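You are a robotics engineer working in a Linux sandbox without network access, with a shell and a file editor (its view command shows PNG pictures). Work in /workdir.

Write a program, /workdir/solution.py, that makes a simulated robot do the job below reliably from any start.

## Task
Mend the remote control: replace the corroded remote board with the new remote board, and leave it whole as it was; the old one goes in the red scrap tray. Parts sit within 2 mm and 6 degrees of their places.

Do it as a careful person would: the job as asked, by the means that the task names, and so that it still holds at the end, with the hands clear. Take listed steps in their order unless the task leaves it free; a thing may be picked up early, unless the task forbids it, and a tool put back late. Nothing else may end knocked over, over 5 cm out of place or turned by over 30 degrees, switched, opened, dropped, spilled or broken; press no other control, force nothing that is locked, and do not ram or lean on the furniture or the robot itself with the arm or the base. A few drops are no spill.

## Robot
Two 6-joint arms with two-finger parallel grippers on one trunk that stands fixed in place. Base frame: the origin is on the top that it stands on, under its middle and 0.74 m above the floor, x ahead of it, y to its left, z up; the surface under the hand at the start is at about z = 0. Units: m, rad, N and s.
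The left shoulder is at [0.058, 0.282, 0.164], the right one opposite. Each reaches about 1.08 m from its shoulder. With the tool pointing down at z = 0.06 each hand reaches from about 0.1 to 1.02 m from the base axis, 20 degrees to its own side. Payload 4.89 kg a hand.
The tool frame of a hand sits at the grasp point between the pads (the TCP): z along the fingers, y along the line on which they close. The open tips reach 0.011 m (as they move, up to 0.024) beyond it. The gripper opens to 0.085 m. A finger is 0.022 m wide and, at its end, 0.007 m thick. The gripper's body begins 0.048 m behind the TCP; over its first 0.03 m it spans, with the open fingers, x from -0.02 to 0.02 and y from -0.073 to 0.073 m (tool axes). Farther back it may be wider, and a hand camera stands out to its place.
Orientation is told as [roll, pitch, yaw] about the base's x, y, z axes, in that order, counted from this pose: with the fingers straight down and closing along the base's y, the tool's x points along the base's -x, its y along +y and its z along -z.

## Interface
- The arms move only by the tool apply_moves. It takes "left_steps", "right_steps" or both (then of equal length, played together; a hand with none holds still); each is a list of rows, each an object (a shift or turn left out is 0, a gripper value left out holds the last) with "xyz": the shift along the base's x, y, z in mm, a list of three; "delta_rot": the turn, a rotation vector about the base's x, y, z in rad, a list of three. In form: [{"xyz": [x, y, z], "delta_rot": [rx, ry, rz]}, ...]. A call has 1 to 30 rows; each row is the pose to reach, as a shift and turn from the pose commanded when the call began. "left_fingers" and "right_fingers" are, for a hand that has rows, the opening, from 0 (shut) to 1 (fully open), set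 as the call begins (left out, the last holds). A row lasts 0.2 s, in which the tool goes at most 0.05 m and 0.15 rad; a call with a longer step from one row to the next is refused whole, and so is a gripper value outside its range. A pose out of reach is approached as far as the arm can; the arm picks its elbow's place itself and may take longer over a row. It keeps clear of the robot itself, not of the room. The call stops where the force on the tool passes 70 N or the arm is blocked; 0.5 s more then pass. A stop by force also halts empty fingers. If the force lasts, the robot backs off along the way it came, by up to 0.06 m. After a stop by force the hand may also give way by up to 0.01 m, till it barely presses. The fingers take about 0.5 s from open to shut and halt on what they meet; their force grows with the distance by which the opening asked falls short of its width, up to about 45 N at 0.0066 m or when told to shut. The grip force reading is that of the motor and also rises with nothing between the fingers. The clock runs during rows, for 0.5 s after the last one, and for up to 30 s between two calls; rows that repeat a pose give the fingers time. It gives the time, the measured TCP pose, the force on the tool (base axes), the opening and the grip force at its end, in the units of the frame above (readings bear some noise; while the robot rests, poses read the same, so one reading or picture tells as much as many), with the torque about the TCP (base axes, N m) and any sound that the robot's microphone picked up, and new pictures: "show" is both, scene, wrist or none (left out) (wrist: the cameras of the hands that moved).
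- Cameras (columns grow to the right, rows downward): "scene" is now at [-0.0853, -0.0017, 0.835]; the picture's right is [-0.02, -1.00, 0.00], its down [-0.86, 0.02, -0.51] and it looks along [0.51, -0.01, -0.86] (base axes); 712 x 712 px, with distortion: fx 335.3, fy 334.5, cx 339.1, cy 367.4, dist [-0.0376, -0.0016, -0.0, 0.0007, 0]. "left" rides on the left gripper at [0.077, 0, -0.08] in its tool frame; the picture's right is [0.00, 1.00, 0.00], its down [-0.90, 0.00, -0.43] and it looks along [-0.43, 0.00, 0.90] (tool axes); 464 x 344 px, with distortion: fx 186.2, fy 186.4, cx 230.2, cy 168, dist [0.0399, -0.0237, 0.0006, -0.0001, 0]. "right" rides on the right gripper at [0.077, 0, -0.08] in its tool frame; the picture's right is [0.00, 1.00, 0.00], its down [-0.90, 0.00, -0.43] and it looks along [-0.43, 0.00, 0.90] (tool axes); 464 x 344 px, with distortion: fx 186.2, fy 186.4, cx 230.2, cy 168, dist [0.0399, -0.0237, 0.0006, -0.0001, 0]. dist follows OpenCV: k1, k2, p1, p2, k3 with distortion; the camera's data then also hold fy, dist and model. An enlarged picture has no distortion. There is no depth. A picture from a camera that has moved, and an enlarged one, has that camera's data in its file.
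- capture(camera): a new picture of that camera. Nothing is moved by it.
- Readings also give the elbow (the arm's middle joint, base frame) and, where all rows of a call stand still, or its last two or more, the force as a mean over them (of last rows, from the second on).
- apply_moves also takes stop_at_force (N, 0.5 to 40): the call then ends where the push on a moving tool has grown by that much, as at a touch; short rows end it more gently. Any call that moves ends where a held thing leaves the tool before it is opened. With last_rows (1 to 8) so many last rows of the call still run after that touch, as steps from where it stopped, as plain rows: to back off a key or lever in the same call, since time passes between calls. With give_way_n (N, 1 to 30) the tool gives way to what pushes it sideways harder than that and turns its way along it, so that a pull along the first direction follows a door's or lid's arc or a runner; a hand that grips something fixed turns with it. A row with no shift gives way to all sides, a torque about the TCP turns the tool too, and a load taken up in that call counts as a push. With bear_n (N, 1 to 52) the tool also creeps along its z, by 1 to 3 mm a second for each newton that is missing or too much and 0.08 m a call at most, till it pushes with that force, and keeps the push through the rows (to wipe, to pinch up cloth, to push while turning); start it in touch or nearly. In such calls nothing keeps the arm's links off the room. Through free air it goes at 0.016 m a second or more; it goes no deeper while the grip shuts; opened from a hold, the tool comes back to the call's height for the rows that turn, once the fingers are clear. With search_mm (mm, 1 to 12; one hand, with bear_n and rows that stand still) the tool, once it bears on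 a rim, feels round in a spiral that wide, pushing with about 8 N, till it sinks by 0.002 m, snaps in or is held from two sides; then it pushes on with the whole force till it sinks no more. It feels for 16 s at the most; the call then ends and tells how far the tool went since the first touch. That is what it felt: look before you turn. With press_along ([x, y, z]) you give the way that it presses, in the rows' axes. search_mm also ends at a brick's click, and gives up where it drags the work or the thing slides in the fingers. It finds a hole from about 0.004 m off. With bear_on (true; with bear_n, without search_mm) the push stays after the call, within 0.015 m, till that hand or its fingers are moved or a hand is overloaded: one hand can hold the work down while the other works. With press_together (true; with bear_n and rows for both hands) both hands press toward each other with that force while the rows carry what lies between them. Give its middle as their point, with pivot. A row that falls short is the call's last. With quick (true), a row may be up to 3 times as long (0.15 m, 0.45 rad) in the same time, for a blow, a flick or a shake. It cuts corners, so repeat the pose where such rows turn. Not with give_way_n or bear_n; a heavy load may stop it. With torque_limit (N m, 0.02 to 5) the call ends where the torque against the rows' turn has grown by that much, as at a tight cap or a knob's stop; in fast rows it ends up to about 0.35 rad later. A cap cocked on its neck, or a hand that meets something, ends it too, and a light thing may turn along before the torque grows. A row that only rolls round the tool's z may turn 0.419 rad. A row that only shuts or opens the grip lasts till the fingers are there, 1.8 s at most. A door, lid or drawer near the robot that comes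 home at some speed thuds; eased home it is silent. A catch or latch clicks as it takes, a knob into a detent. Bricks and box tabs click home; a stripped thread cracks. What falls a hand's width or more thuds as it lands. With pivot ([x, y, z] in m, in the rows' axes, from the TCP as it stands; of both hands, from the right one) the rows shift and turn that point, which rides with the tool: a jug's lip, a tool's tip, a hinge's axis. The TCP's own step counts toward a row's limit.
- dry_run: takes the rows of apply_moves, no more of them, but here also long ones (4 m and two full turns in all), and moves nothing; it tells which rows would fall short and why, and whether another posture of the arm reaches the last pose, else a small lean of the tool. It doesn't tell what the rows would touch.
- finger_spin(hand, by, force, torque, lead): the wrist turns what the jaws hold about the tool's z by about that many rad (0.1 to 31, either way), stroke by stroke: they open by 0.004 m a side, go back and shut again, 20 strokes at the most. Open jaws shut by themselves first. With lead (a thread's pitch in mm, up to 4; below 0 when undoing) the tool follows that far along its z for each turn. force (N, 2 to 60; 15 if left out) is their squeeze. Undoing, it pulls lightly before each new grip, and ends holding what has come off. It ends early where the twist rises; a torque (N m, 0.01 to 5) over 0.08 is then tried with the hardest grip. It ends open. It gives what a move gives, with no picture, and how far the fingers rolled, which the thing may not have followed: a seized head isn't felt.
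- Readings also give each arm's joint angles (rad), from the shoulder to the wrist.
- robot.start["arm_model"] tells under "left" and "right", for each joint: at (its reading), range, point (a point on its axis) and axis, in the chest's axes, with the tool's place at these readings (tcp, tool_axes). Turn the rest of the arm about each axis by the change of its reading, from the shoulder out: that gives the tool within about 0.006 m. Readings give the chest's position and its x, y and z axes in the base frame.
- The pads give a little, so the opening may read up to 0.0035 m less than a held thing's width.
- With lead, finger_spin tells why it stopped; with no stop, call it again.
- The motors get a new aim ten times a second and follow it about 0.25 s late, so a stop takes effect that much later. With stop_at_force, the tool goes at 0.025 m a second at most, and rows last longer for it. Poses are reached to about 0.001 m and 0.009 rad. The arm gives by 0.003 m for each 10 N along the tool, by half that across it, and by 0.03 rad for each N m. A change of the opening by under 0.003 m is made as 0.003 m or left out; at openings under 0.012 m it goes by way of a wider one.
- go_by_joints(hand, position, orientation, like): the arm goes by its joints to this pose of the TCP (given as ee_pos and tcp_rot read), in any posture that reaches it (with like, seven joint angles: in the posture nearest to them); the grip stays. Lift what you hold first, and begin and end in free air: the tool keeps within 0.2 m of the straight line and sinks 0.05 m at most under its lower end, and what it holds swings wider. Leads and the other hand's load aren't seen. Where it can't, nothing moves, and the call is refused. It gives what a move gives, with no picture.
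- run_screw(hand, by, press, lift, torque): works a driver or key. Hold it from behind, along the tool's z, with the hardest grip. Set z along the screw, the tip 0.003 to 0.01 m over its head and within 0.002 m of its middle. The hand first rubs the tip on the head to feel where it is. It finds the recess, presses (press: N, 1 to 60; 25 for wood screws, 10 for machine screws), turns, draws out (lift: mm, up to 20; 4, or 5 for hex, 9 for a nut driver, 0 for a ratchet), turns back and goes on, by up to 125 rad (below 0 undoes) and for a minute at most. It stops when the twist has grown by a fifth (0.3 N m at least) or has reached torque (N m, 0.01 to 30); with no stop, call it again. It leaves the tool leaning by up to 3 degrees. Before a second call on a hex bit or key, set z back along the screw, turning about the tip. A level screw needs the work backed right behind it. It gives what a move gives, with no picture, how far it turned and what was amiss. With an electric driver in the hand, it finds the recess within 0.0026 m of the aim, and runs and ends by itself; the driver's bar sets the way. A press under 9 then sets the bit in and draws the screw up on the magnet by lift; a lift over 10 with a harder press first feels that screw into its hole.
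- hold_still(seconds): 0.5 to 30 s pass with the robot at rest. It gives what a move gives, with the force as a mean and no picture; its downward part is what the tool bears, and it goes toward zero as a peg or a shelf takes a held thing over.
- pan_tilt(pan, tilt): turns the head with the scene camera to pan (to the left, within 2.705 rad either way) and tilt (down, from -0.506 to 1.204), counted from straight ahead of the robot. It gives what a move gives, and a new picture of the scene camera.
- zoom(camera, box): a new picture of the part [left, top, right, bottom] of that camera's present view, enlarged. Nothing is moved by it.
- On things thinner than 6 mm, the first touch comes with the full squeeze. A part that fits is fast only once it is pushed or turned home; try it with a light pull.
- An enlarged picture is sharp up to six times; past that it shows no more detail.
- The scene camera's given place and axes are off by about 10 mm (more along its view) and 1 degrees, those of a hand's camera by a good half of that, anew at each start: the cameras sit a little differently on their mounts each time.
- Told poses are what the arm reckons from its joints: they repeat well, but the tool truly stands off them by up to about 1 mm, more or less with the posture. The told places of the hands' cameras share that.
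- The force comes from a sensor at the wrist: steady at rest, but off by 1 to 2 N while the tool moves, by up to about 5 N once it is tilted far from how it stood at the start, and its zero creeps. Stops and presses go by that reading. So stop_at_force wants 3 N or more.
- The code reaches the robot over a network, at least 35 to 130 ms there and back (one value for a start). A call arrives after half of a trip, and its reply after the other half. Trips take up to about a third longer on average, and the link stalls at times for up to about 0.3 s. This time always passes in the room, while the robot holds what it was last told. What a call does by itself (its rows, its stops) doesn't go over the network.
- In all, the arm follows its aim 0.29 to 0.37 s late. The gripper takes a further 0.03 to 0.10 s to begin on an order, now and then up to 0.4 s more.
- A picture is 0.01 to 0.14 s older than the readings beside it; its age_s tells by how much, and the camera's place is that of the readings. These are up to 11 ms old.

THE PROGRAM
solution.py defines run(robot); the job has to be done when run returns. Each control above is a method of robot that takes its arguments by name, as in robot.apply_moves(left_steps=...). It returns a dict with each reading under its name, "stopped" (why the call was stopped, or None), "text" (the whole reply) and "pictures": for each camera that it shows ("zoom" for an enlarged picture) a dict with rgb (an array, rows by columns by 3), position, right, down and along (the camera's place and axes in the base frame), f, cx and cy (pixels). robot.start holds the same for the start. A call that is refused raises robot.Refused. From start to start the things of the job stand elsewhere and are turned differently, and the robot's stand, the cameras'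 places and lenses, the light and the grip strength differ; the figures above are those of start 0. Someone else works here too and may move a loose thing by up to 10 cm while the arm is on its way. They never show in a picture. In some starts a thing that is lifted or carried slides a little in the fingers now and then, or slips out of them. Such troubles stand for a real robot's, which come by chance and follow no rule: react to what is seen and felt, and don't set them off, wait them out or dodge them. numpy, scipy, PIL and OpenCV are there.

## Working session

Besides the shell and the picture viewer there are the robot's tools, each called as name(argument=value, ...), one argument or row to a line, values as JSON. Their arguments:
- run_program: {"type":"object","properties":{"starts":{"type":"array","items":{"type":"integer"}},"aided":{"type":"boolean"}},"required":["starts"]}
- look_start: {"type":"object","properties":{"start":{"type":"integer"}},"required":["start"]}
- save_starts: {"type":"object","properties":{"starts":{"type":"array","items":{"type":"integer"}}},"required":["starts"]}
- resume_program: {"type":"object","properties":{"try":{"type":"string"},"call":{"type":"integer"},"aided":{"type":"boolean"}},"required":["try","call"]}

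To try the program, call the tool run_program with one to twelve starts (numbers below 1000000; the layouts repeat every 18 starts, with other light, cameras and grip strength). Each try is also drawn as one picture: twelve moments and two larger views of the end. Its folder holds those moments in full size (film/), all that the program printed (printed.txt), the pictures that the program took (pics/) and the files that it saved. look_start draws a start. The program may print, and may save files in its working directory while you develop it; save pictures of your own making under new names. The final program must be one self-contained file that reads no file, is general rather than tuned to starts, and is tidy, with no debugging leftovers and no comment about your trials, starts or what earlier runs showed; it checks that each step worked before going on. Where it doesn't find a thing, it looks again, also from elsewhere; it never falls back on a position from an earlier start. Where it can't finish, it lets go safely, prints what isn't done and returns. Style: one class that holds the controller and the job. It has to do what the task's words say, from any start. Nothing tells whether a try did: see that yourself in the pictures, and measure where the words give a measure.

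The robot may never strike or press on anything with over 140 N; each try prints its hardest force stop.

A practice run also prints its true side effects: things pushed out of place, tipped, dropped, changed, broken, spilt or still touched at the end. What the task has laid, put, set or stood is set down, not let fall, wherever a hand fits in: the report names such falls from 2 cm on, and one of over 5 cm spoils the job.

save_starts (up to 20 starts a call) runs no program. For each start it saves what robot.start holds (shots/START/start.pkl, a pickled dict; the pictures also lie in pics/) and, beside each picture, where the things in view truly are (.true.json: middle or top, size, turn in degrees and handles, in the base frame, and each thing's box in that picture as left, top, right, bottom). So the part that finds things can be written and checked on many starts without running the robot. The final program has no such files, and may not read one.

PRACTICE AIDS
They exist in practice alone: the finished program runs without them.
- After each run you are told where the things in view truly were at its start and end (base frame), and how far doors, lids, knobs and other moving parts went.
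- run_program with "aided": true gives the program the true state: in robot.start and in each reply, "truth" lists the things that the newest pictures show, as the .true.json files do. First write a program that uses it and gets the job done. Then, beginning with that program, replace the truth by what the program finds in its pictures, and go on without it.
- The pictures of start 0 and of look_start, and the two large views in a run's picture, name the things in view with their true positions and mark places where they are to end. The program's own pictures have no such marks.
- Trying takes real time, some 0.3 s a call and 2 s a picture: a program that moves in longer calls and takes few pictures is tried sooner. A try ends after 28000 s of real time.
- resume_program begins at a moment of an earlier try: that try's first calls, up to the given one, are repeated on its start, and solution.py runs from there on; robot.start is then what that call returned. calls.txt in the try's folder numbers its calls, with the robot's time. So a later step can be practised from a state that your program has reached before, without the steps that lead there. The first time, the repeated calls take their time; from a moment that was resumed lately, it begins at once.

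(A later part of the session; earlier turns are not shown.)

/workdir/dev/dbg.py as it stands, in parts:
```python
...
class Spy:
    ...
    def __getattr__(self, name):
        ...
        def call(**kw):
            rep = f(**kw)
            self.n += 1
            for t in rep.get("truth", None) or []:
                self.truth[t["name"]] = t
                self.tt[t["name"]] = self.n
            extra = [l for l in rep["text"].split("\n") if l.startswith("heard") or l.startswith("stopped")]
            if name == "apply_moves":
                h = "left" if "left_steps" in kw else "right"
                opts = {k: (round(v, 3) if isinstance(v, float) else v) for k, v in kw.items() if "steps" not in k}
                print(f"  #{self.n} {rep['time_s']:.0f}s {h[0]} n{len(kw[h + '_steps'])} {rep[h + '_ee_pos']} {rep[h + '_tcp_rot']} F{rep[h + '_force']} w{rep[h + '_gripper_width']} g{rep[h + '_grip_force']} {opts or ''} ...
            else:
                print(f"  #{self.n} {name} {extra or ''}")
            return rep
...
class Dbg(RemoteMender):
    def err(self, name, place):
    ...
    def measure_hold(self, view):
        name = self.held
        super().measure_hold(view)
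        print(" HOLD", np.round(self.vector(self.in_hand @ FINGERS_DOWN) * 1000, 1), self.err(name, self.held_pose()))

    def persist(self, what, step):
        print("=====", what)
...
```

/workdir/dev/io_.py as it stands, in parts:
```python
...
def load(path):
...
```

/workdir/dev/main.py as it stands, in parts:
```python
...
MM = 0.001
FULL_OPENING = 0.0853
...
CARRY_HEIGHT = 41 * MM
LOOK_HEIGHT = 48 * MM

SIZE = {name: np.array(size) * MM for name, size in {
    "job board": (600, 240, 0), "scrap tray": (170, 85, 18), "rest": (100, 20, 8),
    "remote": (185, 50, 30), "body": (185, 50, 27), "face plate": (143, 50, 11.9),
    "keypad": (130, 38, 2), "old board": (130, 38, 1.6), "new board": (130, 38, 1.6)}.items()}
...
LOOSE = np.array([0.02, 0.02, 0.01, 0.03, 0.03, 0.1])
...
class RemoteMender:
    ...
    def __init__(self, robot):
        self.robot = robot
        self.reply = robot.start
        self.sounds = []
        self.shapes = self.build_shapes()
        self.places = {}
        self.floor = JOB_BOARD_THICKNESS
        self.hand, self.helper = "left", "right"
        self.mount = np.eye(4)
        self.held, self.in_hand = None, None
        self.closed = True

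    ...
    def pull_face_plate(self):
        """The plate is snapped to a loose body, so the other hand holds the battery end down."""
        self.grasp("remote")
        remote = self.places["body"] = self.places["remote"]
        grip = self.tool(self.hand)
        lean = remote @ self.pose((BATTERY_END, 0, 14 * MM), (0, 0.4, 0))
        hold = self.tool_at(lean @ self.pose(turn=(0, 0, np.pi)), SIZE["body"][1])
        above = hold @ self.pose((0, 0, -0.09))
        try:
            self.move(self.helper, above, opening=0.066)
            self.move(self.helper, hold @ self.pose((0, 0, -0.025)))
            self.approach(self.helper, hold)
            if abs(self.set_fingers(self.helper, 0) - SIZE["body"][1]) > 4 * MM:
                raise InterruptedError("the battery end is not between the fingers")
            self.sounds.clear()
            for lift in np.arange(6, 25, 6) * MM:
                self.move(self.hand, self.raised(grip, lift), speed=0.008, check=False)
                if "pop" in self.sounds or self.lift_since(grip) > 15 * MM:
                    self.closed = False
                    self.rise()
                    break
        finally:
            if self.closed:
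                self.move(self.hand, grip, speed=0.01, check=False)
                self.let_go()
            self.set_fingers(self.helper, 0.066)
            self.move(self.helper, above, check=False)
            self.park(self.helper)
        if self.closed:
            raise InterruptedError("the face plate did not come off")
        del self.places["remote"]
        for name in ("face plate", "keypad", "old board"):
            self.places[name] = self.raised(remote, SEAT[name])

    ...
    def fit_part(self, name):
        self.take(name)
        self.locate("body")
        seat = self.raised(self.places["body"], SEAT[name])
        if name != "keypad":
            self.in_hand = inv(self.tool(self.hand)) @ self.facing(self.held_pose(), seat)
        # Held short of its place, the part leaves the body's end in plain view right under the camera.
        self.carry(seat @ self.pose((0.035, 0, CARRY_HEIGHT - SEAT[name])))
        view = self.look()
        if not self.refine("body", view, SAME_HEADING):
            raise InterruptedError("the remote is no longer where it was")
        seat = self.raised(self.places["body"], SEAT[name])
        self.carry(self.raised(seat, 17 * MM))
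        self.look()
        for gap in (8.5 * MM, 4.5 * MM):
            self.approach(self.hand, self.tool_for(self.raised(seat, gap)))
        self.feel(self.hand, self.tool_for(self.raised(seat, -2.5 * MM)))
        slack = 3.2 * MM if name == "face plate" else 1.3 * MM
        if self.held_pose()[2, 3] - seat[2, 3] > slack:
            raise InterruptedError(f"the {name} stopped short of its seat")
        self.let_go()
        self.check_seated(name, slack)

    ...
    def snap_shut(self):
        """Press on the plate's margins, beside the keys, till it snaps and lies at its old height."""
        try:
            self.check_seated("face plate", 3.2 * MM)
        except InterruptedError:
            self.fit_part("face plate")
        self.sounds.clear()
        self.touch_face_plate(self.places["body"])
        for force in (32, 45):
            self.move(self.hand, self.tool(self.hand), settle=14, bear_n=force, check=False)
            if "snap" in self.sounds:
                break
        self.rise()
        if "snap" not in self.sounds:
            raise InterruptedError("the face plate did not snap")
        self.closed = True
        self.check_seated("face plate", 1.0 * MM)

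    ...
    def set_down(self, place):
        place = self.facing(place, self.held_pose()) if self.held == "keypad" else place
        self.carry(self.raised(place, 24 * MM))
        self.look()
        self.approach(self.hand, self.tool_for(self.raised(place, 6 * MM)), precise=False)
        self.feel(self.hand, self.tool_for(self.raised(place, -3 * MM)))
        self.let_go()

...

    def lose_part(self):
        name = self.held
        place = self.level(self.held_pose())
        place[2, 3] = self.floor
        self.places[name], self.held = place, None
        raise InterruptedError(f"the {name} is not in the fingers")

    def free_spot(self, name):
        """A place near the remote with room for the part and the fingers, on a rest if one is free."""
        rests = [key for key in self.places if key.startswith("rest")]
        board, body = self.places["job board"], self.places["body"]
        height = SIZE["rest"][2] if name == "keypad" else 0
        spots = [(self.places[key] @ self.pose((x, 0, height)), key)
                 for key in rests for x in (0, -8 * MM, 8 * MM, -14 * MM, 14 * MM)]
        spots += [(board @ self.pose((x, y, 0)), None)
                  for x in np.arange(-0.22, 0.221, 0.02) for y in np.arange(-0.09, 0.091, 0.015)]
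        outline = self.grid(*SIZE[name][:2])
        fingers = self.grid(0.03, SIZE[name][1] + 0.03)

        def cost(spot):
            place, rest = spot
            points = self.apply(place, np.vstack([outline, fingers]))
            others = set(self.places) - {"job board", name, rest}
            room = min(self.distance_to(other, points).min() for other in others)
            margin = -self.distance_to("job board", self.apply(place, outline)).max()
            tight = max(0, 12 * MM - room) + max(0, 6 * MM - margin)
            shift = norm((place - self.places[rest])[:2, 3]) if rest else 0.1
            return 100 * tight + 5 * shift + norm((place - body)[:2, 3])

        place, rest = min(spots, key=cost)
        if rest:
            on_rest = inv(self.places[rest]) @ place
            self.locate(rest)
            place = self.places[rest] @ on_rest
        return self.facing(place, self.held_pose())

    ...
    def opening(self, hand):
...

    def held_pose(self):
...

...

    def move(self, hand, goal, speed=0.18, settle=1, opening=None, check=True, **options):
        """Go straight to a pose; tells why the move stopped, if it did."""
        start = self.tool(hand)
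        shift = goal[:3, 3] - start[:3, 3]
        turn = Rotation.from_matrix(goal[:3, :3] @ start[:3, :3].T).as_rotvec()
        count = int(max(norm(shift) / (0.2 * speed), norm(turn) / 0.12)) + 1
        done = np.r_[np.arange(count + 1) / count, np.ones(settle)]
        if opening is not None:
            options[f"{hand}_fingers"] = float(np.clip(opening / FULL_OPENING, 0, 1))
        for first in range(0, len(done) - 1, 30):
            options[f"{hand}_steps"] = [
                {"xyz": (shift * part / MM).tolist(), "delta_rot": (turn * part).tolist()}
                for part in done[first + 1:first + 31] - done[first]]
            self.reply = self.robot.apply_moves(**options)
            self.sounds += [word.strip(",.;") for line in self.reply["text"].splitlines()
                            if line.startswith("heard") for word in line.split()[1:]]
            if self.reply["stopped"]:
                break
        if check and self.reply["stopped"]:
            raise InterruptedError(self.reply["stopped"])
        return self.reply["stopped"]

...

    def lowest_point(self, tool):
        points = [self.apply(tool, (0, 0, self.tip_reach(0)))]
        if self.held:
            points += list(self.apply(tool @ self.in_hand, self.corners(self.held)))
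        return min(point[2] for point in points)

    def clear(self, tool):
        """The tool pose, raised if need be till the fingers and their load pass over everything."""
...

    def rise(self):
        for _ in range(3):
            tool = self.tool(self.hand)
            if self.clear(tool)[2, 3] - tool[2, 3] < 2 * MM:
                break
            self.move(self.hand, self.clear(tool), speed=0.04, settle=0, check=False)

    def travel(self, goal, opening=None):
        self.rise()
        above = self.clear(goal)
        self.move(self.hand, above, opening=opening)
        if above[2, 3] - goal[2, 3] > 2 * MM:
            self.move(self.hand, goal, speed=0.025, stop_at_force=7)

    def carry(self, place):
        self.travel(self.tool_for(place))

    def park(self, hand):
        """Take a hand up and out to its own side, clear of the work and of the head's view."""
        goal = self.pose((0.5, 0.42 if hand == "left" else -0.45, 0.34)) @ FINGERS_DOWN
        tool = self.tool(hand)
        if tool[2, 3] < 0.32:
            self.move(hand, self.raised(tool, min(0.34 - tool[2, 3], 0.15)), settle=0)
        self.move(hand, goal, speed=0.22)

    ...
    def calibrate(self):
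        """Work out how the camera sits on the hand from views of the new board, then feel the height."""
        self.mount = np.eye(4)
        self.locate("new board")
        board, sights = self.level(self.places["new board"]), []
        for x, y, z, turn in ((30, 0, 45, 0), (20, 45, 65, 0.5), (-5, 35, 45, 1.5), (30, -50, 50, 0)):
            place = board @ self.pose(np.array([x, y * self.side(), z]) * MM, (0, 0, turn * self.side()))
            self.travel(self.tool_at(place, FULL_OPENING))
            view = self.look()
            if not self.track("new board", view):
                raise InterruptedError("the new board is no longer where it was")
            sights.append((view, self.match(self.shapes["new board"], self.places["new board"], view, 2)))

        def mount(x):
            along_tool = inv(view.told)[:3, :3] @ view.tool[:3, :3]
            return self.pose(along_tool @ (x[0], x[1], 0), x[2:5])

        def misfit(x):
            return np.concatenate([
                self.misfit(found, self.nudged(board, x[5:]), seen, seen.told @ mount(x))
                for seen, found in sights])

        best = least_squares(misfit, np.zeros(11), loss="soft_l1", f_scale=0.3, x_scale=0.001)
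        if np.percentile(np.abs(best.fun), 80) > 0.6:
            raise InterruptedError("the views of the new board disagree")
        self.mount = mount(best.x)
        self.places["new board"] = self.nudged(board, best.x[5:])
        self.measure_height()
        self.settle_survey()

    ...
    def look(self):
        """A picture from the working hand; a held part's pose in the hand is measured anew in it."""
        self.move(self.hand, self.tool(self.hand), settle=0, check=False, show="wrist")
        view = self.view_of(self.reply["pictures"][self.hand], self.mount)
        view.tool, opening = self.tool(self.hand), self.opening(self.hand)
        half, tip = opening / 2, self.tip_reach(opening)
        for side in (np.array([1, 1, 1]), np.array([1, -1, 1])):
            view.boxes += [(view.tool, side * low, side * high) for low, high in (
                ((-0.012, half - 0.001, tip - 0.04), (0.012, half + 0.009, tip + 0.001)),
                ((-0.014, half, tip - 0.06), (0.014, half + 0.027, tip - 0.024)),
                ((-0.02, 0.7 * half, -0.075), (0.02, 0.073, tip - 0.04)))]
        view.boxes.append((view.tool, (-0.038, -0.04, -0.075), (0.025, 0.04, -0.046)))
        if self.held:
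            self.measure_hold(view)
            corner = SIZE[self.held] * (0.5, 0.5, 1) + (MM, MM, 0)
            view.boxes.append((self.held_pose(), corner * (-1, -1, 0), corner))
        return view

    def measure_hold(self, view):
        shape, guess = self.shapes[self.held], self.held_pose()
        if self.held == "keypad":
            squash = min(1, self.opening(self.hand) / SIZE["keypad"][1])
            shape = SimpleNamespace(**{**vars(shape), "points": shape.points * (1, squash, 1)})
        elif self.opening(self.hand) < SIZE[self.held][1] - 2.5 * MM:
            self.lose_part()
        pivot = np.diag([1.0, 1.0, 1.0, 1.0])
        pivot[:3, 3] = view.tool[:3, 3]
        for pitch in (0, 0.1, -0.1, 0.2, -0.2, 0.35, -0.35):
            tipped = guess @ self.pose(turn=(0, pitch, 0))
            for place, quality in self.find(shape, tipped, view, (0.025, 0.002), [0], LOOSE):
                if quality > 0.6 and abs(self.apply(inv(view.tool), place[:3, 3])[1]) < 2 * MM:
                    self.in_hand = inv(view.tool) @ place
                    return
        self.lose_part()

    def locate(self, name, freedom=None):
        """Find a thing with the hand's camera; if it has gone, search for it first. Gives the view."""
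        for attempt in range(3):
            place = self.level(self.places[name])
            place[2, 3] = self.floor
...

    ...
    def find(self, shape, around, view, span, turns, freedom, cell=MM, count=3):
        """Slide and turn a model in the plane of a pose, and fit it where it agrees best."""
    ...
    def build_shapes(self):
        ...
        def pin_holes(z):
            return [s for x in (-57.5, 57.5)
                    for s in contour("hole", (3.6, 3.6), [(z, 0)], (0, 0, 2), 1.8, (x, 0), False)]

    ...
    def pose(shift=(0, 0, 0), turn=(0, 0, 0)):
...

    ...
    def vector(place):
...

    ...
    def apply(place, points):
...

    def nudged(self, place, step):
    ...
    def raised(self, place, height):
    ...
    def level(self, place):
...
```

```bash
cd /workdir && python3 - <<'EOF'
import json
for i in range(18):
    T={t['name']:t for t in json.load(open(f'shots/{i}/pics/000_scene.true.json'))['things']}
    print(i,[(n.split()[0],T[n]['centre'][:2],T[n]['yaw']) for n in ('remote body','new remote board','scrap tray','job board') if n in T])
EOF
python3 - <<'EOF'
s=open('/workdir/dev/main.py').read()
def rep(a,b,cnt=1):
    global s
    assert s.count(a)>=1,a
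    s=s.replace(a,b)
i=s.index("    def move(self, hand, goal"); j=s.index("    def lowest_point")
s=s[:i]+'''    def command(self, hand, goal, speed, settle=1, **options):
        """Send a hand straight to a pose; tells why it stopped, if it did.

        Rows count from the pose last commanded, which no reading tells, so it is kept track of here.
        """
        start = self.aims[hand]
        shift = goal[:3, 3] - start[:3, 3]
        turn = Rotation.from_matrix(goal[:3, :3] @ start[:3, :3].T).as_rotvec()
        count = int(max(norm(shift) / (0.2 * speed), norm(turn) / 0.12)) + 1
        done = np.r_[np.arange(count + 1) / count, np.ones(settle)]
        for first in range(0, len(done) - 1, 30):
            options[f"{hand}_steps"] = [
                {"xyz": (shift * part / MM).tolist(), "delta_rot": (turn * part).tolist()}
                for part in done[first + 1:first + 31] - done[first]]
            self.reply = self.robot.apply_moves(**options)
            self.sounds += [word.strip(",.;") for line in self.reply["text"].splitlines()
                            if line.startswith("heard") for word in line.split()[1:]]
            if self.reply["stopped"]:
                break
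        stop, tool = self.reply["stopped"] or "", self.tool(hand)
        error = self.vector(inv(goal) @ tool)
        if "row's line" in stop and norm(shift) > MM:
            part = (tool - start)[:3, 3] @ shift / (shift @ shift)
            self.aims[hand] = self.pose(start[:3, 3] + part * shift, part * turn)
            self.aims[hand][:3, :3] = self.aims[hand][:3, :3] @ start[:3, :3]
        elif stop or norm(error[:3]) > 1.5 * MM:
            self.aims[hand] = tool
        else:
            self.aims[hand] = self.nudged(goal, error * (0.3 if norm(shift) > 0.02 else 0))
        return stop

    def met_on_way(self, hand, goal, speed, **options):
        """Move, watching over the load; tells whether the hand was stopped by something in its way."""
        for _ in range(4):
            stop = self.command(hand, goal, speed, **options)
            if self.held and hand == self.hand:
                self.check_grip()
            if "left the tool" not in stop:
                break
        return bool(stop)

    def move(self, hand, goal, speed=0.18, **options):
        if self.met_on_way(hand, goal, speed, **options):
            raise InterruptedError(self.reply["stopped"])

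    def stay(self, hand, rows=1, **options):
        self.command(hand, self.aims[hand], 1, rows - 1, **options)

    @staticmethod
    def fingers(hand, opening):
        return {f"{hand}_fingers": min(opening / FULL_OPENING, 1)}

    def set_fingers(self, hand, opening):
        for _ in range(3):
            self.stay(hand, 4, **self.fingers(hand, opening))
            if not self.reply["stopped"]:
                break
        return self.opening(hand)

    def feel(self, goal, speed=0.004):
        """Creep toward a pose; tells whether something was touched on the way."""
        return self.met_on_way(self.hand, goal, speed, stop_at_force=4)

    def approach(self, hand, goal):
        """Go slowly to a pose close to things, then ease out what the joints' dead band leaves."""
        self.move(hand, goal, 0.015, stop_at_force=7)
        for _ in range(4):
            error = (self.tool(hand) - goal)[:3, 3]
            if np.abs(error).max() < 0.45 * MM:
                break
            self.aims[hand] = self.pose(0.5 * error) @ self.aims[hand]
            self.move(hand, goal)

'''+s[j:]
i=s.index("    def rise(self)"); j=s.index("    def carry(")
s=s[:i]+'''    def rise(self):
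        for _ in range(3):
            aim = self.aims[self.hand]
            if self.clear(aim)[2, 3] - self.tool(self.hand)[2, 3] < 2 * MM:
                break
            self.met_on_way(self.hand, self.clear(aim), 0.04)

    def travel(self, goal, opening=None):
        self.rise()
        above = self.clear(goal)
        self.move(self.hand, above, **(self.fingers(self.hand, opening) if opening else {}))
        if above[2, 3] > goal[2, 3]:
            self.move(self.hand, goal, 0.025, stop_at_force=7)

'''+s[j:]
rep('''        tool = self.tool(hand)
        if tool[2, 3] < 0.32:
            self.move(hand, self.raised(tool, min(0.34 - tool[2, 3], 0.15)), settle=0)
        self.move(hand, goal, speed=0.22)''','''        aim = self.aims[hand]
        if aim[2, 3] < 0.32:
            self.move(hand, self.raised(aim, min(0.34 - aim[2, 3], 0.15)))
        self.move(hand, goal, 0.22)''')
rep('''        self.sounds = []
''','''        self.aims = {hand: self.tool(hand) for hand in ("left", "right")}
        self.sounds = []
''')
rep('''        grip = self.tool(self.hand)
''','''        grip = self.aims[self.hand]
''')
rep("self.move(self.helper, above, opening=0.066)","self.move(self.helper, above, **self.fingers(self.helper, 0.066))")
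rep("self.move(self.hand, self.raised(grip, lift), speed=0.008, check=False)","self.command(self.hand, self.raised(grip, lift), 0.008)")
rep("self.move(self.hand, grip, speed=0.01, check=False)","self.command(self.hand, grip, 0.01)")
rep("self.move(self.helper, above, check=False)","self.command(self.helper, above, 0.1)")
rep("self.feel(self.hand, ","self.feel(")
rep("self.move(self.hand, self.tool(self.hand), settle=14, bear_n=force, check=False)","self.stay(self.hand, 15, bear_n=force)")
rep(", precise=False)",")")
rep('''self.move(self.hand, self.tool(self.hand), settle=0, check=False, show="wrist")''','''self.stay(self.hand, show="wrist")''')
rep("LOOK_HEIGHT = 48 * MM","LOOK_HEIGHT = 52 * MM")
rep("((30, 0, 45, 0), (20, 45, 65, 0.5), (-5, 35, 45, 1.5), (30, -50, 50, 0))","((30, 0, 45, 0), (20, 45, 65, 0.5), (-5, 35, 45, 1.5), (30, -50, 50, 0))")
i=s.index("    def lose_part("); j=s.index("    def free_spot(")
s=s[:i]+'''    def check_grip(self):
        """The soft keypad shows in the grip force, the other parts in the opening."""
        name = self.held
        for _ in range(2):
            if name == "keypad" and self.reply[f"{self.hand}_grip_force"] > 0.6:
                return
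            if name != "keypad" and self.opening(self.hand) > SIZE[name][1] - 2.5 * MM:
                return
            self.stay(self.hand)
        place = self.level(self.held_pose())
        place[2, 3] = self.floor
        self.places[name], self.held = place, None
        raise InterruptedError(f"the {name} slipped out of the fingers")

'''+s[j:]
i=s.index("    def measure_hold("); j=s.index("    def locate(")
s=s[:i]+'''    def measure_hold(self, view):
        """Measure the held part's pose in the hand; tells whether its edges stood out well enough."""
        self.check_grip()
        shape, guess = self.shapes[self.held], self.held_pose()
        if self.held == "keypad":
            squash = min(1, self.opening(self.hand) / SIZE["keypad"][1])
            shape = SimpleNamespace(**{**vars(shape), "points": shape.points * (1, squash, 1)})
        for pitch in (0, 0.1, -0.1, 0.2, -0.2, 0.35, -0.35):
            tipped = guess @ self.pose(turn=(0, pitch, 0))
            for place, quality in self.find(shape, tipped, view, (0.025, 0.002), [0], LOOSE)[:1]:
                if quality > 0.6 and abs(self.apply(inv(view.tool), place[:3, 3])[1]) < 2 * MM:
                    self.in_hand = inv(view.tool) @ place
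                    return True
        return False

'''+s[j:]
rep('''            self.measure_hold(view)
''','''            view.shows_hold = self.measure_hold(view)
''')
rep('''        self.look()
        for gap in''','''        if not self.look().shows_hold:
            raise InterruptedError(f"the {name} cannot be made out in the fingers")
        for gap in''')
rep("1.8, (x, 0), False)]","1.8, (x, 0))]")
open('/workdir/dev/main.py','w').write(s)
d=open('/workdir/dev/dbg.py').read()
d=d.replace('''        super().measure_hold(view)
        print(" HOLD", ''','''        ok = super().measure_hold(view)
        print(" HOLD" if ok else " NOHOLD", ''').replace('''self.err(name, self.held_pose()))
''','''self.err(name, self.held_pose()))
        return ok
''')
d=d.replace("{extra or ''}\")\n            else","{[e[:70] for e in extra] or ''}\")\n            else")
open('/workdir/dev/dbg.py','w').write(d)
EOF
cat dev/main.py dev/dbg.py > solution.py
```

```text
0 [('remote', [0.224, 0.053], -93.0), ('new', [0.362, -0.109], -91.0), ('scrap', [0.335, 0.116], 172.0), ('job', [0.291, 0.102], -91.0)]
1 [('remote', [0.338, 0.059], -130.0), ('new', [0.386, -0.205], -98.0), ('scrap', [0.381, 0.22], -98.0), ('job', [0.341, 0.014], -98.0)]
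2 [('remote', [0.237, 0.112], -45.0), ('new', [0.338, -0.135], -87.0), ('job', [0.253, 0.071], -87.0)]
3 [('remote', [0.297, -0.048], -70.0), ('new', [0.428, -0.211], -88.0), ('scrap', [0.345, 0.206], -88.0), ('job', [0.344, -0.005], -88.0)]
4 [('remote', [0.238, 0.082], -91.0), ('new', [0.378, -0.075], -87.0), ('scrap', [0.291, 0.341], -87.0), ('job', [0.292, 0.13], -87.0)]
5 [('remote', [0.317, 0.098], -82.0), ('new', [0.383, -0.136], -89.0), ('job', [0.303, 0.072], -89.0)]
6 [('remote', [0.332, -0.004], -103.0), ('new', [0.406, -0.196], -90.0), ('scrap', [0.342, 0.224], -90.0)]
7 [('remote', [0.284, 0.037], -124.0), ('new', [0.364, -0.142], -92.0), ('scrap', [0.31, 0.28], -92.0)]
8 [('remote', [0.259, -0.012], -90.0), ('new', [0.396, -0.209], -94.0), ('scrap', [0.36, 0.214], -94.0), ('job', [0.336, 0.006], -94.0)]
9 [('remote', [0.305, 0.049], -116.0), ('new', [0.423, -0.212], -90.0), ('scrap', [0.356, 0.208], -90.0), ('job', [0.347, -0.002], -90.0)]
10 [('remote', [0.328, 0.01], -87.0), ('new', [0.427, -0.192], -91.0), ('scrap', [0.367, 0.228], -91.0), ('job', [0.354, 0.019], -91.0)]
11 [('remote', [0.296, -0.051], -83.0), ('new', [0.422, -0.212], -90.0), ('scrap', [0.356, 0.208], -90.0), ('job', [0.347, -0.002], -90.0)]
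12 [('remote', [0.335, -0.053], -66.0), ('new', [0.442, -0.197], -85.0), ('scrap', [0.344, 0.216], -85.0), ('job', [0.35, 0.006], -85.0)]
13 [('remote', [0.264, 0.095], -46.0), ('new', [0.317, -0.149], -92.0), ('job', [0.249, 0.063], -92.0)]
14 [('remote', [0.299, -0.008], -88.0), ('new', [0.444, -0.156], -86.0), ('scrap', [0.347, 0.258], -86.0), ('job', [0.353, 0.048], -86.0)]
15 [('remote', [0.324, 0.004], -123.0), ('new', [0.405, -0.195], -95.0), ('scrap', [0.376, 0.229], -95.0)]
16 [('remote', [0.313, 0.115], -62.0), ('new', [0.346, -0.143], -92.0), ('scrap', [0.292, 0.278], -92.0), ('job', [0.277, 0.068], -92.0)]
17 [('remote', [0.329, -0.027], -79.0), ('new', [0.437, -0.195], -88.0), ('scrap', [0.356, 0.222], -88.0), ('job', [0.354, 0.012], -88.0)]
```

run_program(
  starts=[1],
  aided=true,
)

```text
start 1: the program ran to its end; ended at 472 s after 296 calls; force stops 0; side effects: none; picture: runs/014_start1/film.png
truly, at the start (base frame, m): remote body middle [0.338, 0.059, 0.02], turned -130.0 degrees; new remote board middle [0.386, -0.205, 0.016], turned -98.0 degrees; rubber keypad middle [0.351, 0.075, 0.032], turned -130.0 degrees; face plate middle [0.351, 0.075, 0.026], turned -130.0 degrees; red scrap tray top [0.381, 0.22, 0.011], turned 82.0 degrees; remote control leaflet middle [0.625, 0.015, 0.133], turned -90.0 degrees; scrap tray middle [0.381, 0.22, 0.016], turned -98.0 degrees; job board middle [0.341, 0.014, 0.008], turned -98.0 degrees
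truly, at the end (base frame, m): remote body middle [0.337, 0.06, 0.02], turned -130.0 degrees; new remote board middle [0.35, 0.075, 0.026], turned 50.0 degrees; rubber keypad middle [0.35, 0.075, 0.032], turned -130.0 degrees; face plate middle [0.343, -0.016, 0.013], turned 50.0 degrees; corroded remote board middle [0.374, 0.219, 0.012], turned -8.0 degrees; red scrap tray top [0.381, 0.22, 0.011], turned 82.0 degrees; blue t-shirt middle [0.503, 0.652, 0.046], its own corners (two of the hem, then the upper outer ends) [[0.461, 0.553, 0.002], [0.479, 0.585, 0.001], [0.543, 0.555, 0.03], [0.529, 0.555, 0.004]], the middle of its top edge [0.525, 0.71, 0.079], 13% lying open; scrap tray middle [0.381, 0.22, 0.016], turned -98.0 degrees
85 pan_tilt 
  #286 zoom 
 ACCEPT [1.0, 0.75, 0.75, 0.7] body at [347.6  83.   36.9] yaw -129.7 tilt 1.0 | ERR xy [-2.1  7.7] z 29.6 yaw 0.3 (tilt 0, age 0)
  #287 454s l n16 [0.3613, 0.0065, 0.0723] [-0.007, 0.002, 0.883] F[0.4, 0.0, 0.2] w0.05 g26.1  
  #288 455s l n1 [0.3616, 0.0067, 0.0723] [-0.005, 0.002, 0.883] F[0.5, 0.0, 0.0] w0.05 g26.2 {'show': 'wrist'} 
 HOLD [ 2.4000e+00 -2.0000e-01  2.4200e+01  7.0000e+00  2.6000e+00 -3.1369e+03] face plate at [360.2   4.6  48.1] yaw -129.7 tilt 0.4 | ERR xy [-1.8 -1.4] z 0.1 yaw 0.3 (tilt 1, age 0)
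 REJECT [0.33, 0.0, 0.0] body at [342.1  80.9   6.7] yaw -130.8 tilt 0.0 | ERR xy [-8.   5.7] z -0.3 yaw -0.8 (tilt 0, age 0)
 REJECT [0.33, 0.0, 0.0] body at [342.1  80.9   6.7] yaw -130.8 tilt 0.0 | ERR xy [-8.   5.7] z -0.3 yaw -0.8 (tilt 0, age 0)
 ACCEPT [0.62, 0.54, 0.49, 0.33] body at [318.4  48.7   5.2] yaw 49.3 tilt 0.2 | ERR xy [-5.6  3.9] z -1.8 yaw -0.7 (tilt 0, age 0)
  #289 457s l n2 [0.3427, -0.0151, 0.0718] [0.002, 0.007, 0.865] F[0.9, 0.2, -0.9] w0.05 g25.5  
  #290 458s l n1 [0.3428, -0.0151, 0.0718] [0.0, 0.007, 0.865] F[1.1, -0.3, -1.1] w0.05 g25.1 {'show': 'wrist'} 
 HOLD [ 2.0000e+00 -5.0000e-01  2.4200e+01  4.6000e+00  4.0000e-01 -3.1371e+03] face plate at [341.8 -17.   47.6] yaw -130.7 tilt 0.2 | ERR xy [-1.2 -2. ] z 0.6 yaw 0.3 (tilt 1, age 0)
 REJECT [0.32, 0.0, 0.0] body at [314.7  51.3   6.7] yaw 49.2 tilt 0.0 | ERR xy [-9.3  6.4] z -0.3 yaw -0.8 (tilt 0, age 0)
 REJECT [0.32, 0.0, 0.0] body at [314.7  51.3   6.7] yaw 49.2 tilt 0.0 | ERR xy [-9.3  6.4] z -0.3 yaw -0.8 (tilt 0, age 0)
 ACCEPT [0.67, 0.46, 0.22, 0.04] body at [318.4  48.3   5.4] yaw 49.7 tilt 0.0 | ERR xy [-5.6  3.6] z -1.6 yaw -0.3 (tilt 0, age 0)
Stopped: cannot find the body.
Not done: fit the face plate; snap the face plate home
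  #291 462s l n30 [0.3433, -0.0153, 0.0544] [0.0, 0.007, 0.865] F[0.9, -0.4, 0.5] w0.05 g24.9 {'stop_at_force': 4} ['stopped in row 10 (left hand): the force on the tool changed by as muc']
  #292 464s l n4 [0.3433, -0.0153, 0.0543] [0.0, 0.007, 0.865] F[0.4, 0.0, -0.2] w0.058 g0.0 {'left_fingers': np.float64(0.68)} 
  #293 465s l n3 [0.3431, -0.0154, 0.0686] [0.0, 0.007, 0.865] F[1.2, -0.7, -0.6] w0.0584 g0.1  
  #294 467s l n6 [0.3428, -0.015, 0.2186] [0.0, 0.007, 0.865] F[0.2, 0.0, -0.5] w0.0584 g0.0  
  #295 470s l n12 [0.4999, 0.4202, 0.3395] [-0.004, 0.0, 0.0] F[0.4, -0.2, -0.3] w0.058 g0.2  
  #296 471s r n2 [0.4997, -0.4496, 0.3395] [0.0, 0.002, 0.004] F[-0.5, 0.7, -0.6] w0.0664 g0.0
```

```bash
cd /workdir && grep -v "^  #" runs/014_start1/printed.txt | cut -c1-190 | sed -n 14,100p
```

```text
 ACCEPT [0.88, 0.23, 0.17] remote at [349.5  73.8   6.7] yaw -130.6 tilt 0.5 | ERR xy [-1.5 -0.4] z -0.1 yaw -0.6 (tilt 0, age 0)
 MOUNT [ -2.7   4.6  -1.1 -26.7  -3.9   4.5] floor 6.7
    job board at [336.1  11.7   6.7] yaw -97.7 tilt 0.5 | ERR xy [-4.9 -2.3] z 6.7 yaw 0.3 (tilt 0, age 0)
    remote at [349.5  73.8   6.7] yaw -130.6 tilt 0.5 | ERR xy [-1.5 -0.4] z -0.1 yaw -0.6 (tilt 0, age 0)
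    new board at [ 384.6 -205.6   14.2] yaw -98.3 tilt 0.9 | ERR xy [-1.4 -0.6] z -0.8 yaw -0.3 (tilt 0, age 0)
    scrap tray at [381.9 222.9   6.7] yaw 171.7 tilt 1.7 | ERR xy [0.9 2.9] z -0.3 yaw -0.3 (tilt 0, age 0)
    rest 0 at [ 306.5 -195.7    6.7] yaw -97.8 tilt 0.5
    rest 1 at [ 232.1 -185.5    6.7] yaw -97.7 tilt 0.6
    rest 2 at [ 393.4 -226.     6.7] yaw -95.4 tilt 0.7
===== take the face plate off
 ACCEPT [0.92, 0.91, 0.17] remote at [349.8  74.1   6.7] yaw -130.6 tilt 0.0 | ERR xy [-1.2 -0.1] z -0.3 yaw -0.6 (tilt 0, age 0)
 ACCEPT [0.95, 0.26, 0.21] remote at [349.7  73.6   6.8] yaw -130.6 tilt 0.6 | ERR xy [-1.3 -0.6] z -0.1 yaw -0.6 (tilt 0, age 0)
 HOLD [ 1.2 -0.2 24.8  0.2 -1.7  4.8] face plate at [350.   74.5  45.6] yaw -130.6 tilt 0.5 | ERR xy [-1.  -0.5] z -0.4 yaw -0.6 (tilt 0, age 0)
 HOLD [  1.6  -0.9  24.1   0.8 -10.    6.5] face plate at [ 240.6 -222.1   48.1] yaw -97.7 tilt 0.6 | ERR xy [-1.4 -0.1] z 0.1 yaw -0.7 (tilt 1, age 0)
 ACCEPT [1.0, 0.68, 0.66] rest 0 at [ 310.1 -195.3    6.7] yaw -98.0 tilt 0.0
 HOLD [ 1.2 -1.3 24.4 -0.9 -2.8  4.5] face plate at [ 309.8 -195.4   30.6] yaw -97.7 tilt 0.4 | ERR xy [-1.2 -0.4] z 0.6 yaw 0.3 (tilt 1, age 0)
 ACCEPT [1.0, 0.78, 0.71] face plate at [ 310.4 -196.1    6.1] yaw -98.1 tilt 1.1 | ERR xy [-1.6 -1.1] z -0.9 yaw -0.1 (tilt 0, age 0)
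===== take the keypad out
 ACCEPT [0.95, 0.19, 0.17] keypad at [349.5  73.9  26.7] yaw -130.5 tilt 0.6 | ERR xy [-1.5 -1.1] z -0.3 yaw -0.5 (tilt 0, age 0)
 ACCEPT [0.97, 0.37, 0.2] keypad at [349.4  74.2  26.9] yaw -130.5 tilt 0.6 | ERR xy [-1.6 -0.8] z -0.1 yaw -0.5 (tilt 0, age 0)
 HOLD [ 0.3 -0.1 23.2 -4.7 11.4 -1.2] keypad at [349.6  74.3  45.3] yaw -130.4 tilt 0.6 | ERR xy [-1.4 -0.7] z 0.3 yaw -0.4 (tilt 0, age 0)
 HOLD [ 0.6 -0.8 22.9 -0.2 -1.  -0.1] keypad at [ 286.2 -228.2   47.6] yaw -97.8 tilt 0.8 | ERR xy [-0.8 -0.2] z 0.6 yaw 0.2 (tilt 0, age 0)
 ACCEPT [1.0, 0.59, 0.57] rest 1 at [ 236.3 -184.7    6.7] yaw -98.4 tilt 0.0
 HOLD [ 0.6 -0.8 22.9 -0.7  5.4 -1.8] keypad at [ 236.2 -184.6   39. ] yaw -98.2 tilt 0.4 | ERR xy [-0.8 -0.6] z 2.0 yaw -0.2 (tilt 1, age 0)
 ACCEPT [0.94, 0.19, 0.16] keypad at [ 235.9 -185.4   14.9] yaw -98.8 tilt 0.7 | ERR xy [-1.1 -1.4] z -0.1 yaw 0.2 (tilt 0, age 0)
===== put the old board in the scrap tray
 ACCEPT [0.74, 0.68, 0.62] old board at [349.9  74.2  24.4] yaw -130.6 tilt 1.5 | ERR xy [-1.1 -0.8] z -0.6 yaw -0.6 (tilt 0, age 0)
 ACCEPT [0.84, 0.72, 0.7] old board at [350.3  74.2  24.9] yaw -130.5 tilt 1.0 | ERR xy [-0.7 -0.8] z -0.1 yaw -0.5 (tilt 0, age 0)
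 HOLD [-0.1 -0.3 21.1  0.6 11.5  1.1] old board at [350.1  74.2  47.6] yaw -130.7 tilt 0.3 | ERR xy [-0.9 -0.8] z -0.4 yaw 0.3 (tilt 0, age 0)
 HOLD [ 0.4  0.8 21.1  5.9 11.4  2.6] old board at [335.6 142.4  48.1] yaw 171.7 tilt 0.5 | ERR xy [-0.4 -0.6] z 0.1 yaw -0.3 (tilt 1, age 0)
 ACCEPT [0.94, 0.8, 0.77] scrap tray at [372.6 219.7   6.6] yaw 171.3 tilt 0.0 | ERR xy [-8.4 -0.3] z -0.4 yaw -0.7 (tilt 0, age 0)
 HOLD [ 1.9 -1.5 20.8  7.6 10.   4.3] old board at [371.6 217.5  34.7] yaw -9.0 tilt 0.2 | ERR xy [-1.4 -1.5] z -0.3 yaw 0.0 (tilt 0, age 0)
 ACCEPT [0.69, 0.63, 0.56] old board at [358.  220.3  11. ] yaw -8.4 tilt 0.4 | ERR xy [-16.    1.3] z -0.0 yaw -0.4 (tilt 0, age 0)
===== fit the new board
 ACCEPT [1.0, 0.73, 0.71] new board at [ 384.4 -205.5   14. ] yaw -98.3 tilt 0.9 | ERR xy [-1.6 -0.5] z -1.0 yaw -0.3 (tilt 0, age 0)
 ACCEPT [1.0, 0.83, 0.71] new board at [ 384.4 -205.6   14.3] yaw -98.3 tilt 0.8 | ERR xy [-1.6 -0.6] z -0.7 yaw -0.3 (tilt 0, age 0)
 HOLD [ 0.4 -1.2 20.4 39.5  0.5  1.9] new board at [ 383.5 -205.2   47.5] yaw -98.4 tilt 2.0 | ERR xy [-1.5 -0.2] z -0.5 yaw -0.4 (tilt 2, age 0)
 HOLD [ 0.3 -0.2 19.8 47.3  4.3  1.3] new board at [373.7   6.9  48. ] yaw -130.6 tilt 0.3 | ERR xy [-1.3 -0.1] z 0.0 yaw -0.6 (tilt 1, age 0)
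 ACCEPT [0.65, 0.59, 0.47] body at [340.4  60.    6.7] yaw -128.9 tilt 0.0 | ERR xy [-10.2 -14.5] z -0.3 yaw 1.1 (tilt 0, age 0)
 HOLD [ 0.4 -0.6 20.2 50.2  5.8  2.8] new board at [318.3  33.2  47.6] yaw -129.1 tilt 0.4 | ERR xy [-0.7  0.2] z 0.6 yaw -0.1 (tilt 1, age 0)
 REJECT [0.57, 0.34] body at [339.3  59.2   6.7] yaw -128.9 tilt 0.0 | ERR xy [-11.3 -15.3] z -0.3 yaw 1.1 (tilt 0, age 0)
Trying again to fit the new board: the remote is no longer where it was.
 HOLD [ 0.3 -0.7 20.1 50.3  6.8  2.6] new board at [318.4  33.2  47.7] yaw -129.1 tilt 0.5 | ERR xy [-0.6  0.2] z 0.7 yaw -0.1 (tilt 1, age 0)
 HOLD [ 0.2 -0.  20.1 49.6  4.3  2.2] new board at [365.5  -5.3  48.3] yaw -129.1 tilt 0.3 | ERR xy [-0.5 -0.3] z 0.3 yaw -0.1 (tilt 0, age 0)
 REJECT [0.57, 0.48, 0.44] body at [339.8  59.7   6.7] yaw -132.7 tilt 0.0 | ERR xy [-11.7 -14. ] z -0.3 yaw -2.7 (tilt 0, age 0)
 REJECT [0.57, 0.48, 0.44] body at [339.8  59.7   6.7] yaw -132.7 tilt 0.0 | ERR xy [-11.7 -14. ] z -0.3 yaw -2.7 (tilt 0, age 0)
 ACCEPT [0.74, 0.67, 0.64, 0.58] body at [363.7  82.5   9.4] yaw 49.0 tilt 0.3 | ERR xy [38.8 38.5] z 2.4 yaw -1.0 (tilt 0, age 0)
 HOLD [ 0.4 -0.5 20.  50.6  4.9  1.5] new board at [385.7  16.9  48.2] yaw -130.9 tilt 0.3 | ERR xy [-1.3 -0.1] z 0.2 yaw 0.1 (tilt 0, age 0)
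 ACCEPT [0.81, 0.51, 0.39] body at [359.8  85.7   6.7] yaw 49.2 tilt 0.0 | ERR xy [34.9 41.8] z -0.3 yaw -0.8 (tilt 0, age 0)
 HOLD [ 4.000e-01 -3.000e-01  2.000e+01 -7.300e+00  7.820e+01 -3.139e+03] new board at [382.9 112.1  47.6] yaw 49.1 tilt 0.4 | ERR xy [-1.1  0.1] z 0.6 yaw 0.1 (tilt 1, age 0)
Trying again to fit the new board: the remote is no longer where it was.
 HOLD [ 4.0000e-01 -3.0000e-01  2.0000e+01 -7.4000e+00  7.8700e+01 -3.1391e+03] new board at [382.8 112.1  47.6] yaw 49.1 tilt 0.4 | ERR xy [-1.2  0.1] z 0.6 yaw 0.1 (tilt 1, age 0)
 HOLD [ 3.0000e-01 -1.0000e-01  2.0200e+01 -5.5000e+00  7.8600e+01 -3.1389e+03] new board at [427.9  72.7  48. ] yaw 49.1 tilt 0.4 | ERR xy [-1.1 -0.3] z 0.0 yaw 0.1 (tilt 1, age 0)
 REJECT [0.39, 0.29, 0.24] body at [367.6  95.1   6.7] yaw 48.8 tilt 0.0 | ERR xy [42.8 51.1] z -0.3 yaw -1.2 (tilt 0, age 0)
 REJECT [0.39, 0.29, 0.24] body at [367.6  95.1   6.7] yaw 48.8 tilt 0.0 | ERR xy [42.8 51.1] z -0.3 yaw -1.2 (tilt 0, age 0)
 REJECT [0.23, 0.19, 0.18, 0.14] body at [394.7 127.6   3.3] yaw -127.8 tilt 0.1 | ERR xy [44.4 52.8] z -3.7 yaw 2.2 (tilt 0, age 0)
 ACCEPT [0.87, 0.83, 0.82, 0.8] body at [354.7  83.2  20.4] yaw -129.9 tilt 0.8 | ERR xy [3.9 8.9] z 13.2 yaw 0.1 (tilt 0, age 0)
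 HOLD [ 2.2000e+00 -6.0000e-01  2.0200e+01 -4.3000e+00  7.5800e+01 -3.1388e+03] new board at [377.1  16.   47.9] yaw -130.0 tilt 0.1 | ERR xy [-0.9 -1. ] z -0.1 yaw -0.0 (tilt 1, age 0)
 ACCEPT [0.85, 0.64, 0.59] body at [349.9  74.    6.7] yaw -130.2 tilt 0.0 | ERR xy [-1.  -0.3] z -0.3 yaw -0.2 (tilt 0, age 0)
 HOLD [ 2.6000e+00 -5.0000e-01  1.9700e+01 -8.3000e+00  7.8200e+01 -3.1393e+03] new board at [327.3  46.9  48.5] yaw -130.0 tilt 0.2 | ERR xy [-0.7 -1.1] z 0.5 yaw 0.0 (tilt 1, age 0)
 ACCEPT [1.0, 0.83, 0.49] body at [349.4  73.9   6.7] yaw -130.2 tilt 0.0 | ERR xy [-1.5 -0.4] z -0.3 yaw -0.2 (tilt 0, age 0)
 HOLD [ 2.4000e+00 -3.0000e-01  2.0000e+01 -3.0000e+00  7.8400e+01 -3.1369e+03] new board at [349.7  73.8  42. ] yaw -130.5 tilt 0.3 | ERR xy [-1.3 -1.2] z 0.0 yaw -0.5 (tilt 1, age 0)
 ACCEPT [1.0, 0.77, 0.72] new board at [350.   74.1  24.9] yaw -130.2 tilt 1.8 | ERR xy [-1.  -0.9] z -0.1 yaw -0.2 (tilt 0, age 0)
 ACCEPT [0.89, 0.62] body at [349.8  74.2   6.8] yaw -130.5 tilt 0.0 | ERR xy [-0.1 -1.1] z -0.2 yaw -0.5 (tilt 0, age 0)
===== fit the keypad
 REJECT [0.0, 0.0, 0.0] keypad at [ 211.9 -151.4   14.9] yaw -101.7 tilt 0.0 | ERR xy [-25.1  32.6] z -0.1 yaw -2.7 (tilt 0, age 0)
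 REJECT [0.0, 0.0, 0.0] keypad at [ 242.1 -159.1    6.7] yaw -94.5 tilt 0.0 | ERR xy [ 5.1 24.9] z -8.3 yaw 4.5 (tilt 0, age 0)
 REJECT [0.0, 0.0, 0.0] keypad at [ 210.9 -151.2   14.7] yaw -103.1 tilt 0.0 | ERR xy [-26.1  32.8] z -0.3 yaw -4.1 (tilt 0, age 0)
 REJECT [0.0, 0.0, 0.0] keypad at [ 210.9 -151.2   25.1] yaw -103.1 tilt 0.0 | ERR xy [-26.1  32.8] z 10.1 yaw -4.1 (tilt 0, age 0)
 REJECT [0.15, 0.04, 0.03, 0.03] keypad at [201.3 -55.   15.6] yaw -98.2 tilt 0.1 | ERR xy [-35.7 129. ] z 0.6 yaw 0.8 (tilt 0, age 0)
 ACCEPT [0.88, 0.38, 0.35, 0.35] keypad at [ 239.2 -178.2   35.7] yaw -98.9 tilt 1.1 | ERR xy [2.2 5.8] z 20.7 yaw 0.1 (tilt 0, age 0)
 ACCEPT [0.95, 0.95, 0.16] keypad at [ 235.9 -185.8   15.1] yaw -98.8 tilt 0.5 | ERR xy [-1.1 -1.8] z 0.1 yaw 0.2 (tilt 0, age 0)
 ACCEPT [0.88, 0.17, 0.17] keypad at [ 235.8 -185.1   15.1] yaw -98.8 tilt 0.7 | ERR xy [-1.2 -1.1] z 0.1 yaw 0.2 (tilt 0, age 0)
 HOLD [-0.4 -0.6 22.7  5.7 -5.7  0. ] keypad at [ 234.4 -184.8   45.5] yaw -98.6 tilt 1.0 | ERR xy [-0.6 -0.8] z 0.5 yaw -0.6 (tilt 0, age 0)
 HOLD [-0.4 -0.6 23.   8.1 -4.3  0.9] keypad at [372.9   8.5  47.2] yaw -130.6 tilt 0.1 | ERR xy [-1.1 -0.5] z 0.2 yaw -0.6 (tilt 1, age 0)
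 ACCEPT [0.84, 0.7, 0.64] body at [349.3  73.7   6.7] yaw -130.6 tilt 0.0 | ERR xy [-0.7 -1.5] z -0.3 yaw -0.6 (tilt 0, age 0)
 HOLD [-0.3 -0.2 22.6  7.2 -0.9 -1.1] keypad at [326.5  46.5  47.5] yaw -130.5 tilt 0.2 | ERR xy [-1.5 -0.5] z 1.5 yaw -0.5 (tilt 1, age 0)
Trying again to fit the keypad: the remote is no longer where it was.
 HOLD [-0.3 -0.2 22.6  6.2 -0.7 -0.9] keypad at [326.5  46.5  47.5] yaw -130.5 tilt 0.3 | ERR xy [-1.5 -0.5] z 1.5 yaw -0.5 (tilt 1, age 0)
 HOLD [-0.4 -0.5 22.8  8.5 -4.2  0.7] keypad at [372.1   8.   47.4] yaw -130.6 tilt 0.1 | ERR xy [-0.9 -0. ] z 1.4 yaw -0.6 (tilt 1, age 0)
 ACCEPT [0.83, 0.76, 0.65] body at [346.7  70.9   6.7] yaw -130.6 tilt 0.0 | ERR xy [-3.3 -4.2] z -0.3 yaw -0.6 (tilt 0, age 0)
 HOLD [-0.2 -0.2 22.9  8.5 -3.3 -0.5] keypad at [324.2  44.7  47.1] yaw -130.5 tilt 0.1 | ERR xy [-0.8 -0.3] z 1.1 yaw -0.5 (tilt 1, age 0)
Trying again to fit the keypad: the remote is no longer where it was.
 HOLD [-0.2 -0.2 22.8  7.7 -3.  -0.7] keypad at [324.1  44.7  47.1] yaw -130.5 tilt 0.1 | ERR xy [-0.9 -0.3] z 1.1 yaw -0.5 (tilt 1, age 0)
 HOLD [-0.6 -0.6 23.   9.9 -3.6  1.2] keypad at [369.3   5.3  47.2] yaw -130.6 tilt 0.2 | ERR xy [-1.7 -0.7] z 0.2 yaw -0.6 (tilt 1, age 0)
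 ACCEPT [0.84, 0.75, 0.67] body at [348.2  72.3   6.7] yaw -130.6 tilt 0.0 | ERR xy [-1.8 -2.9] z -0.3 yaw -0.6 (tilt 0, age 0)
 HOLD [-0.3 -0.4 22.7  8.1 -2.1 -1.2] keypad at [325.6  46.   48.2] yaw -130.5 tilt 0.2 | ERR xy [-1.4 -1. ] z 1.2 yaw -0.5 (tilt 1, age 0)
```

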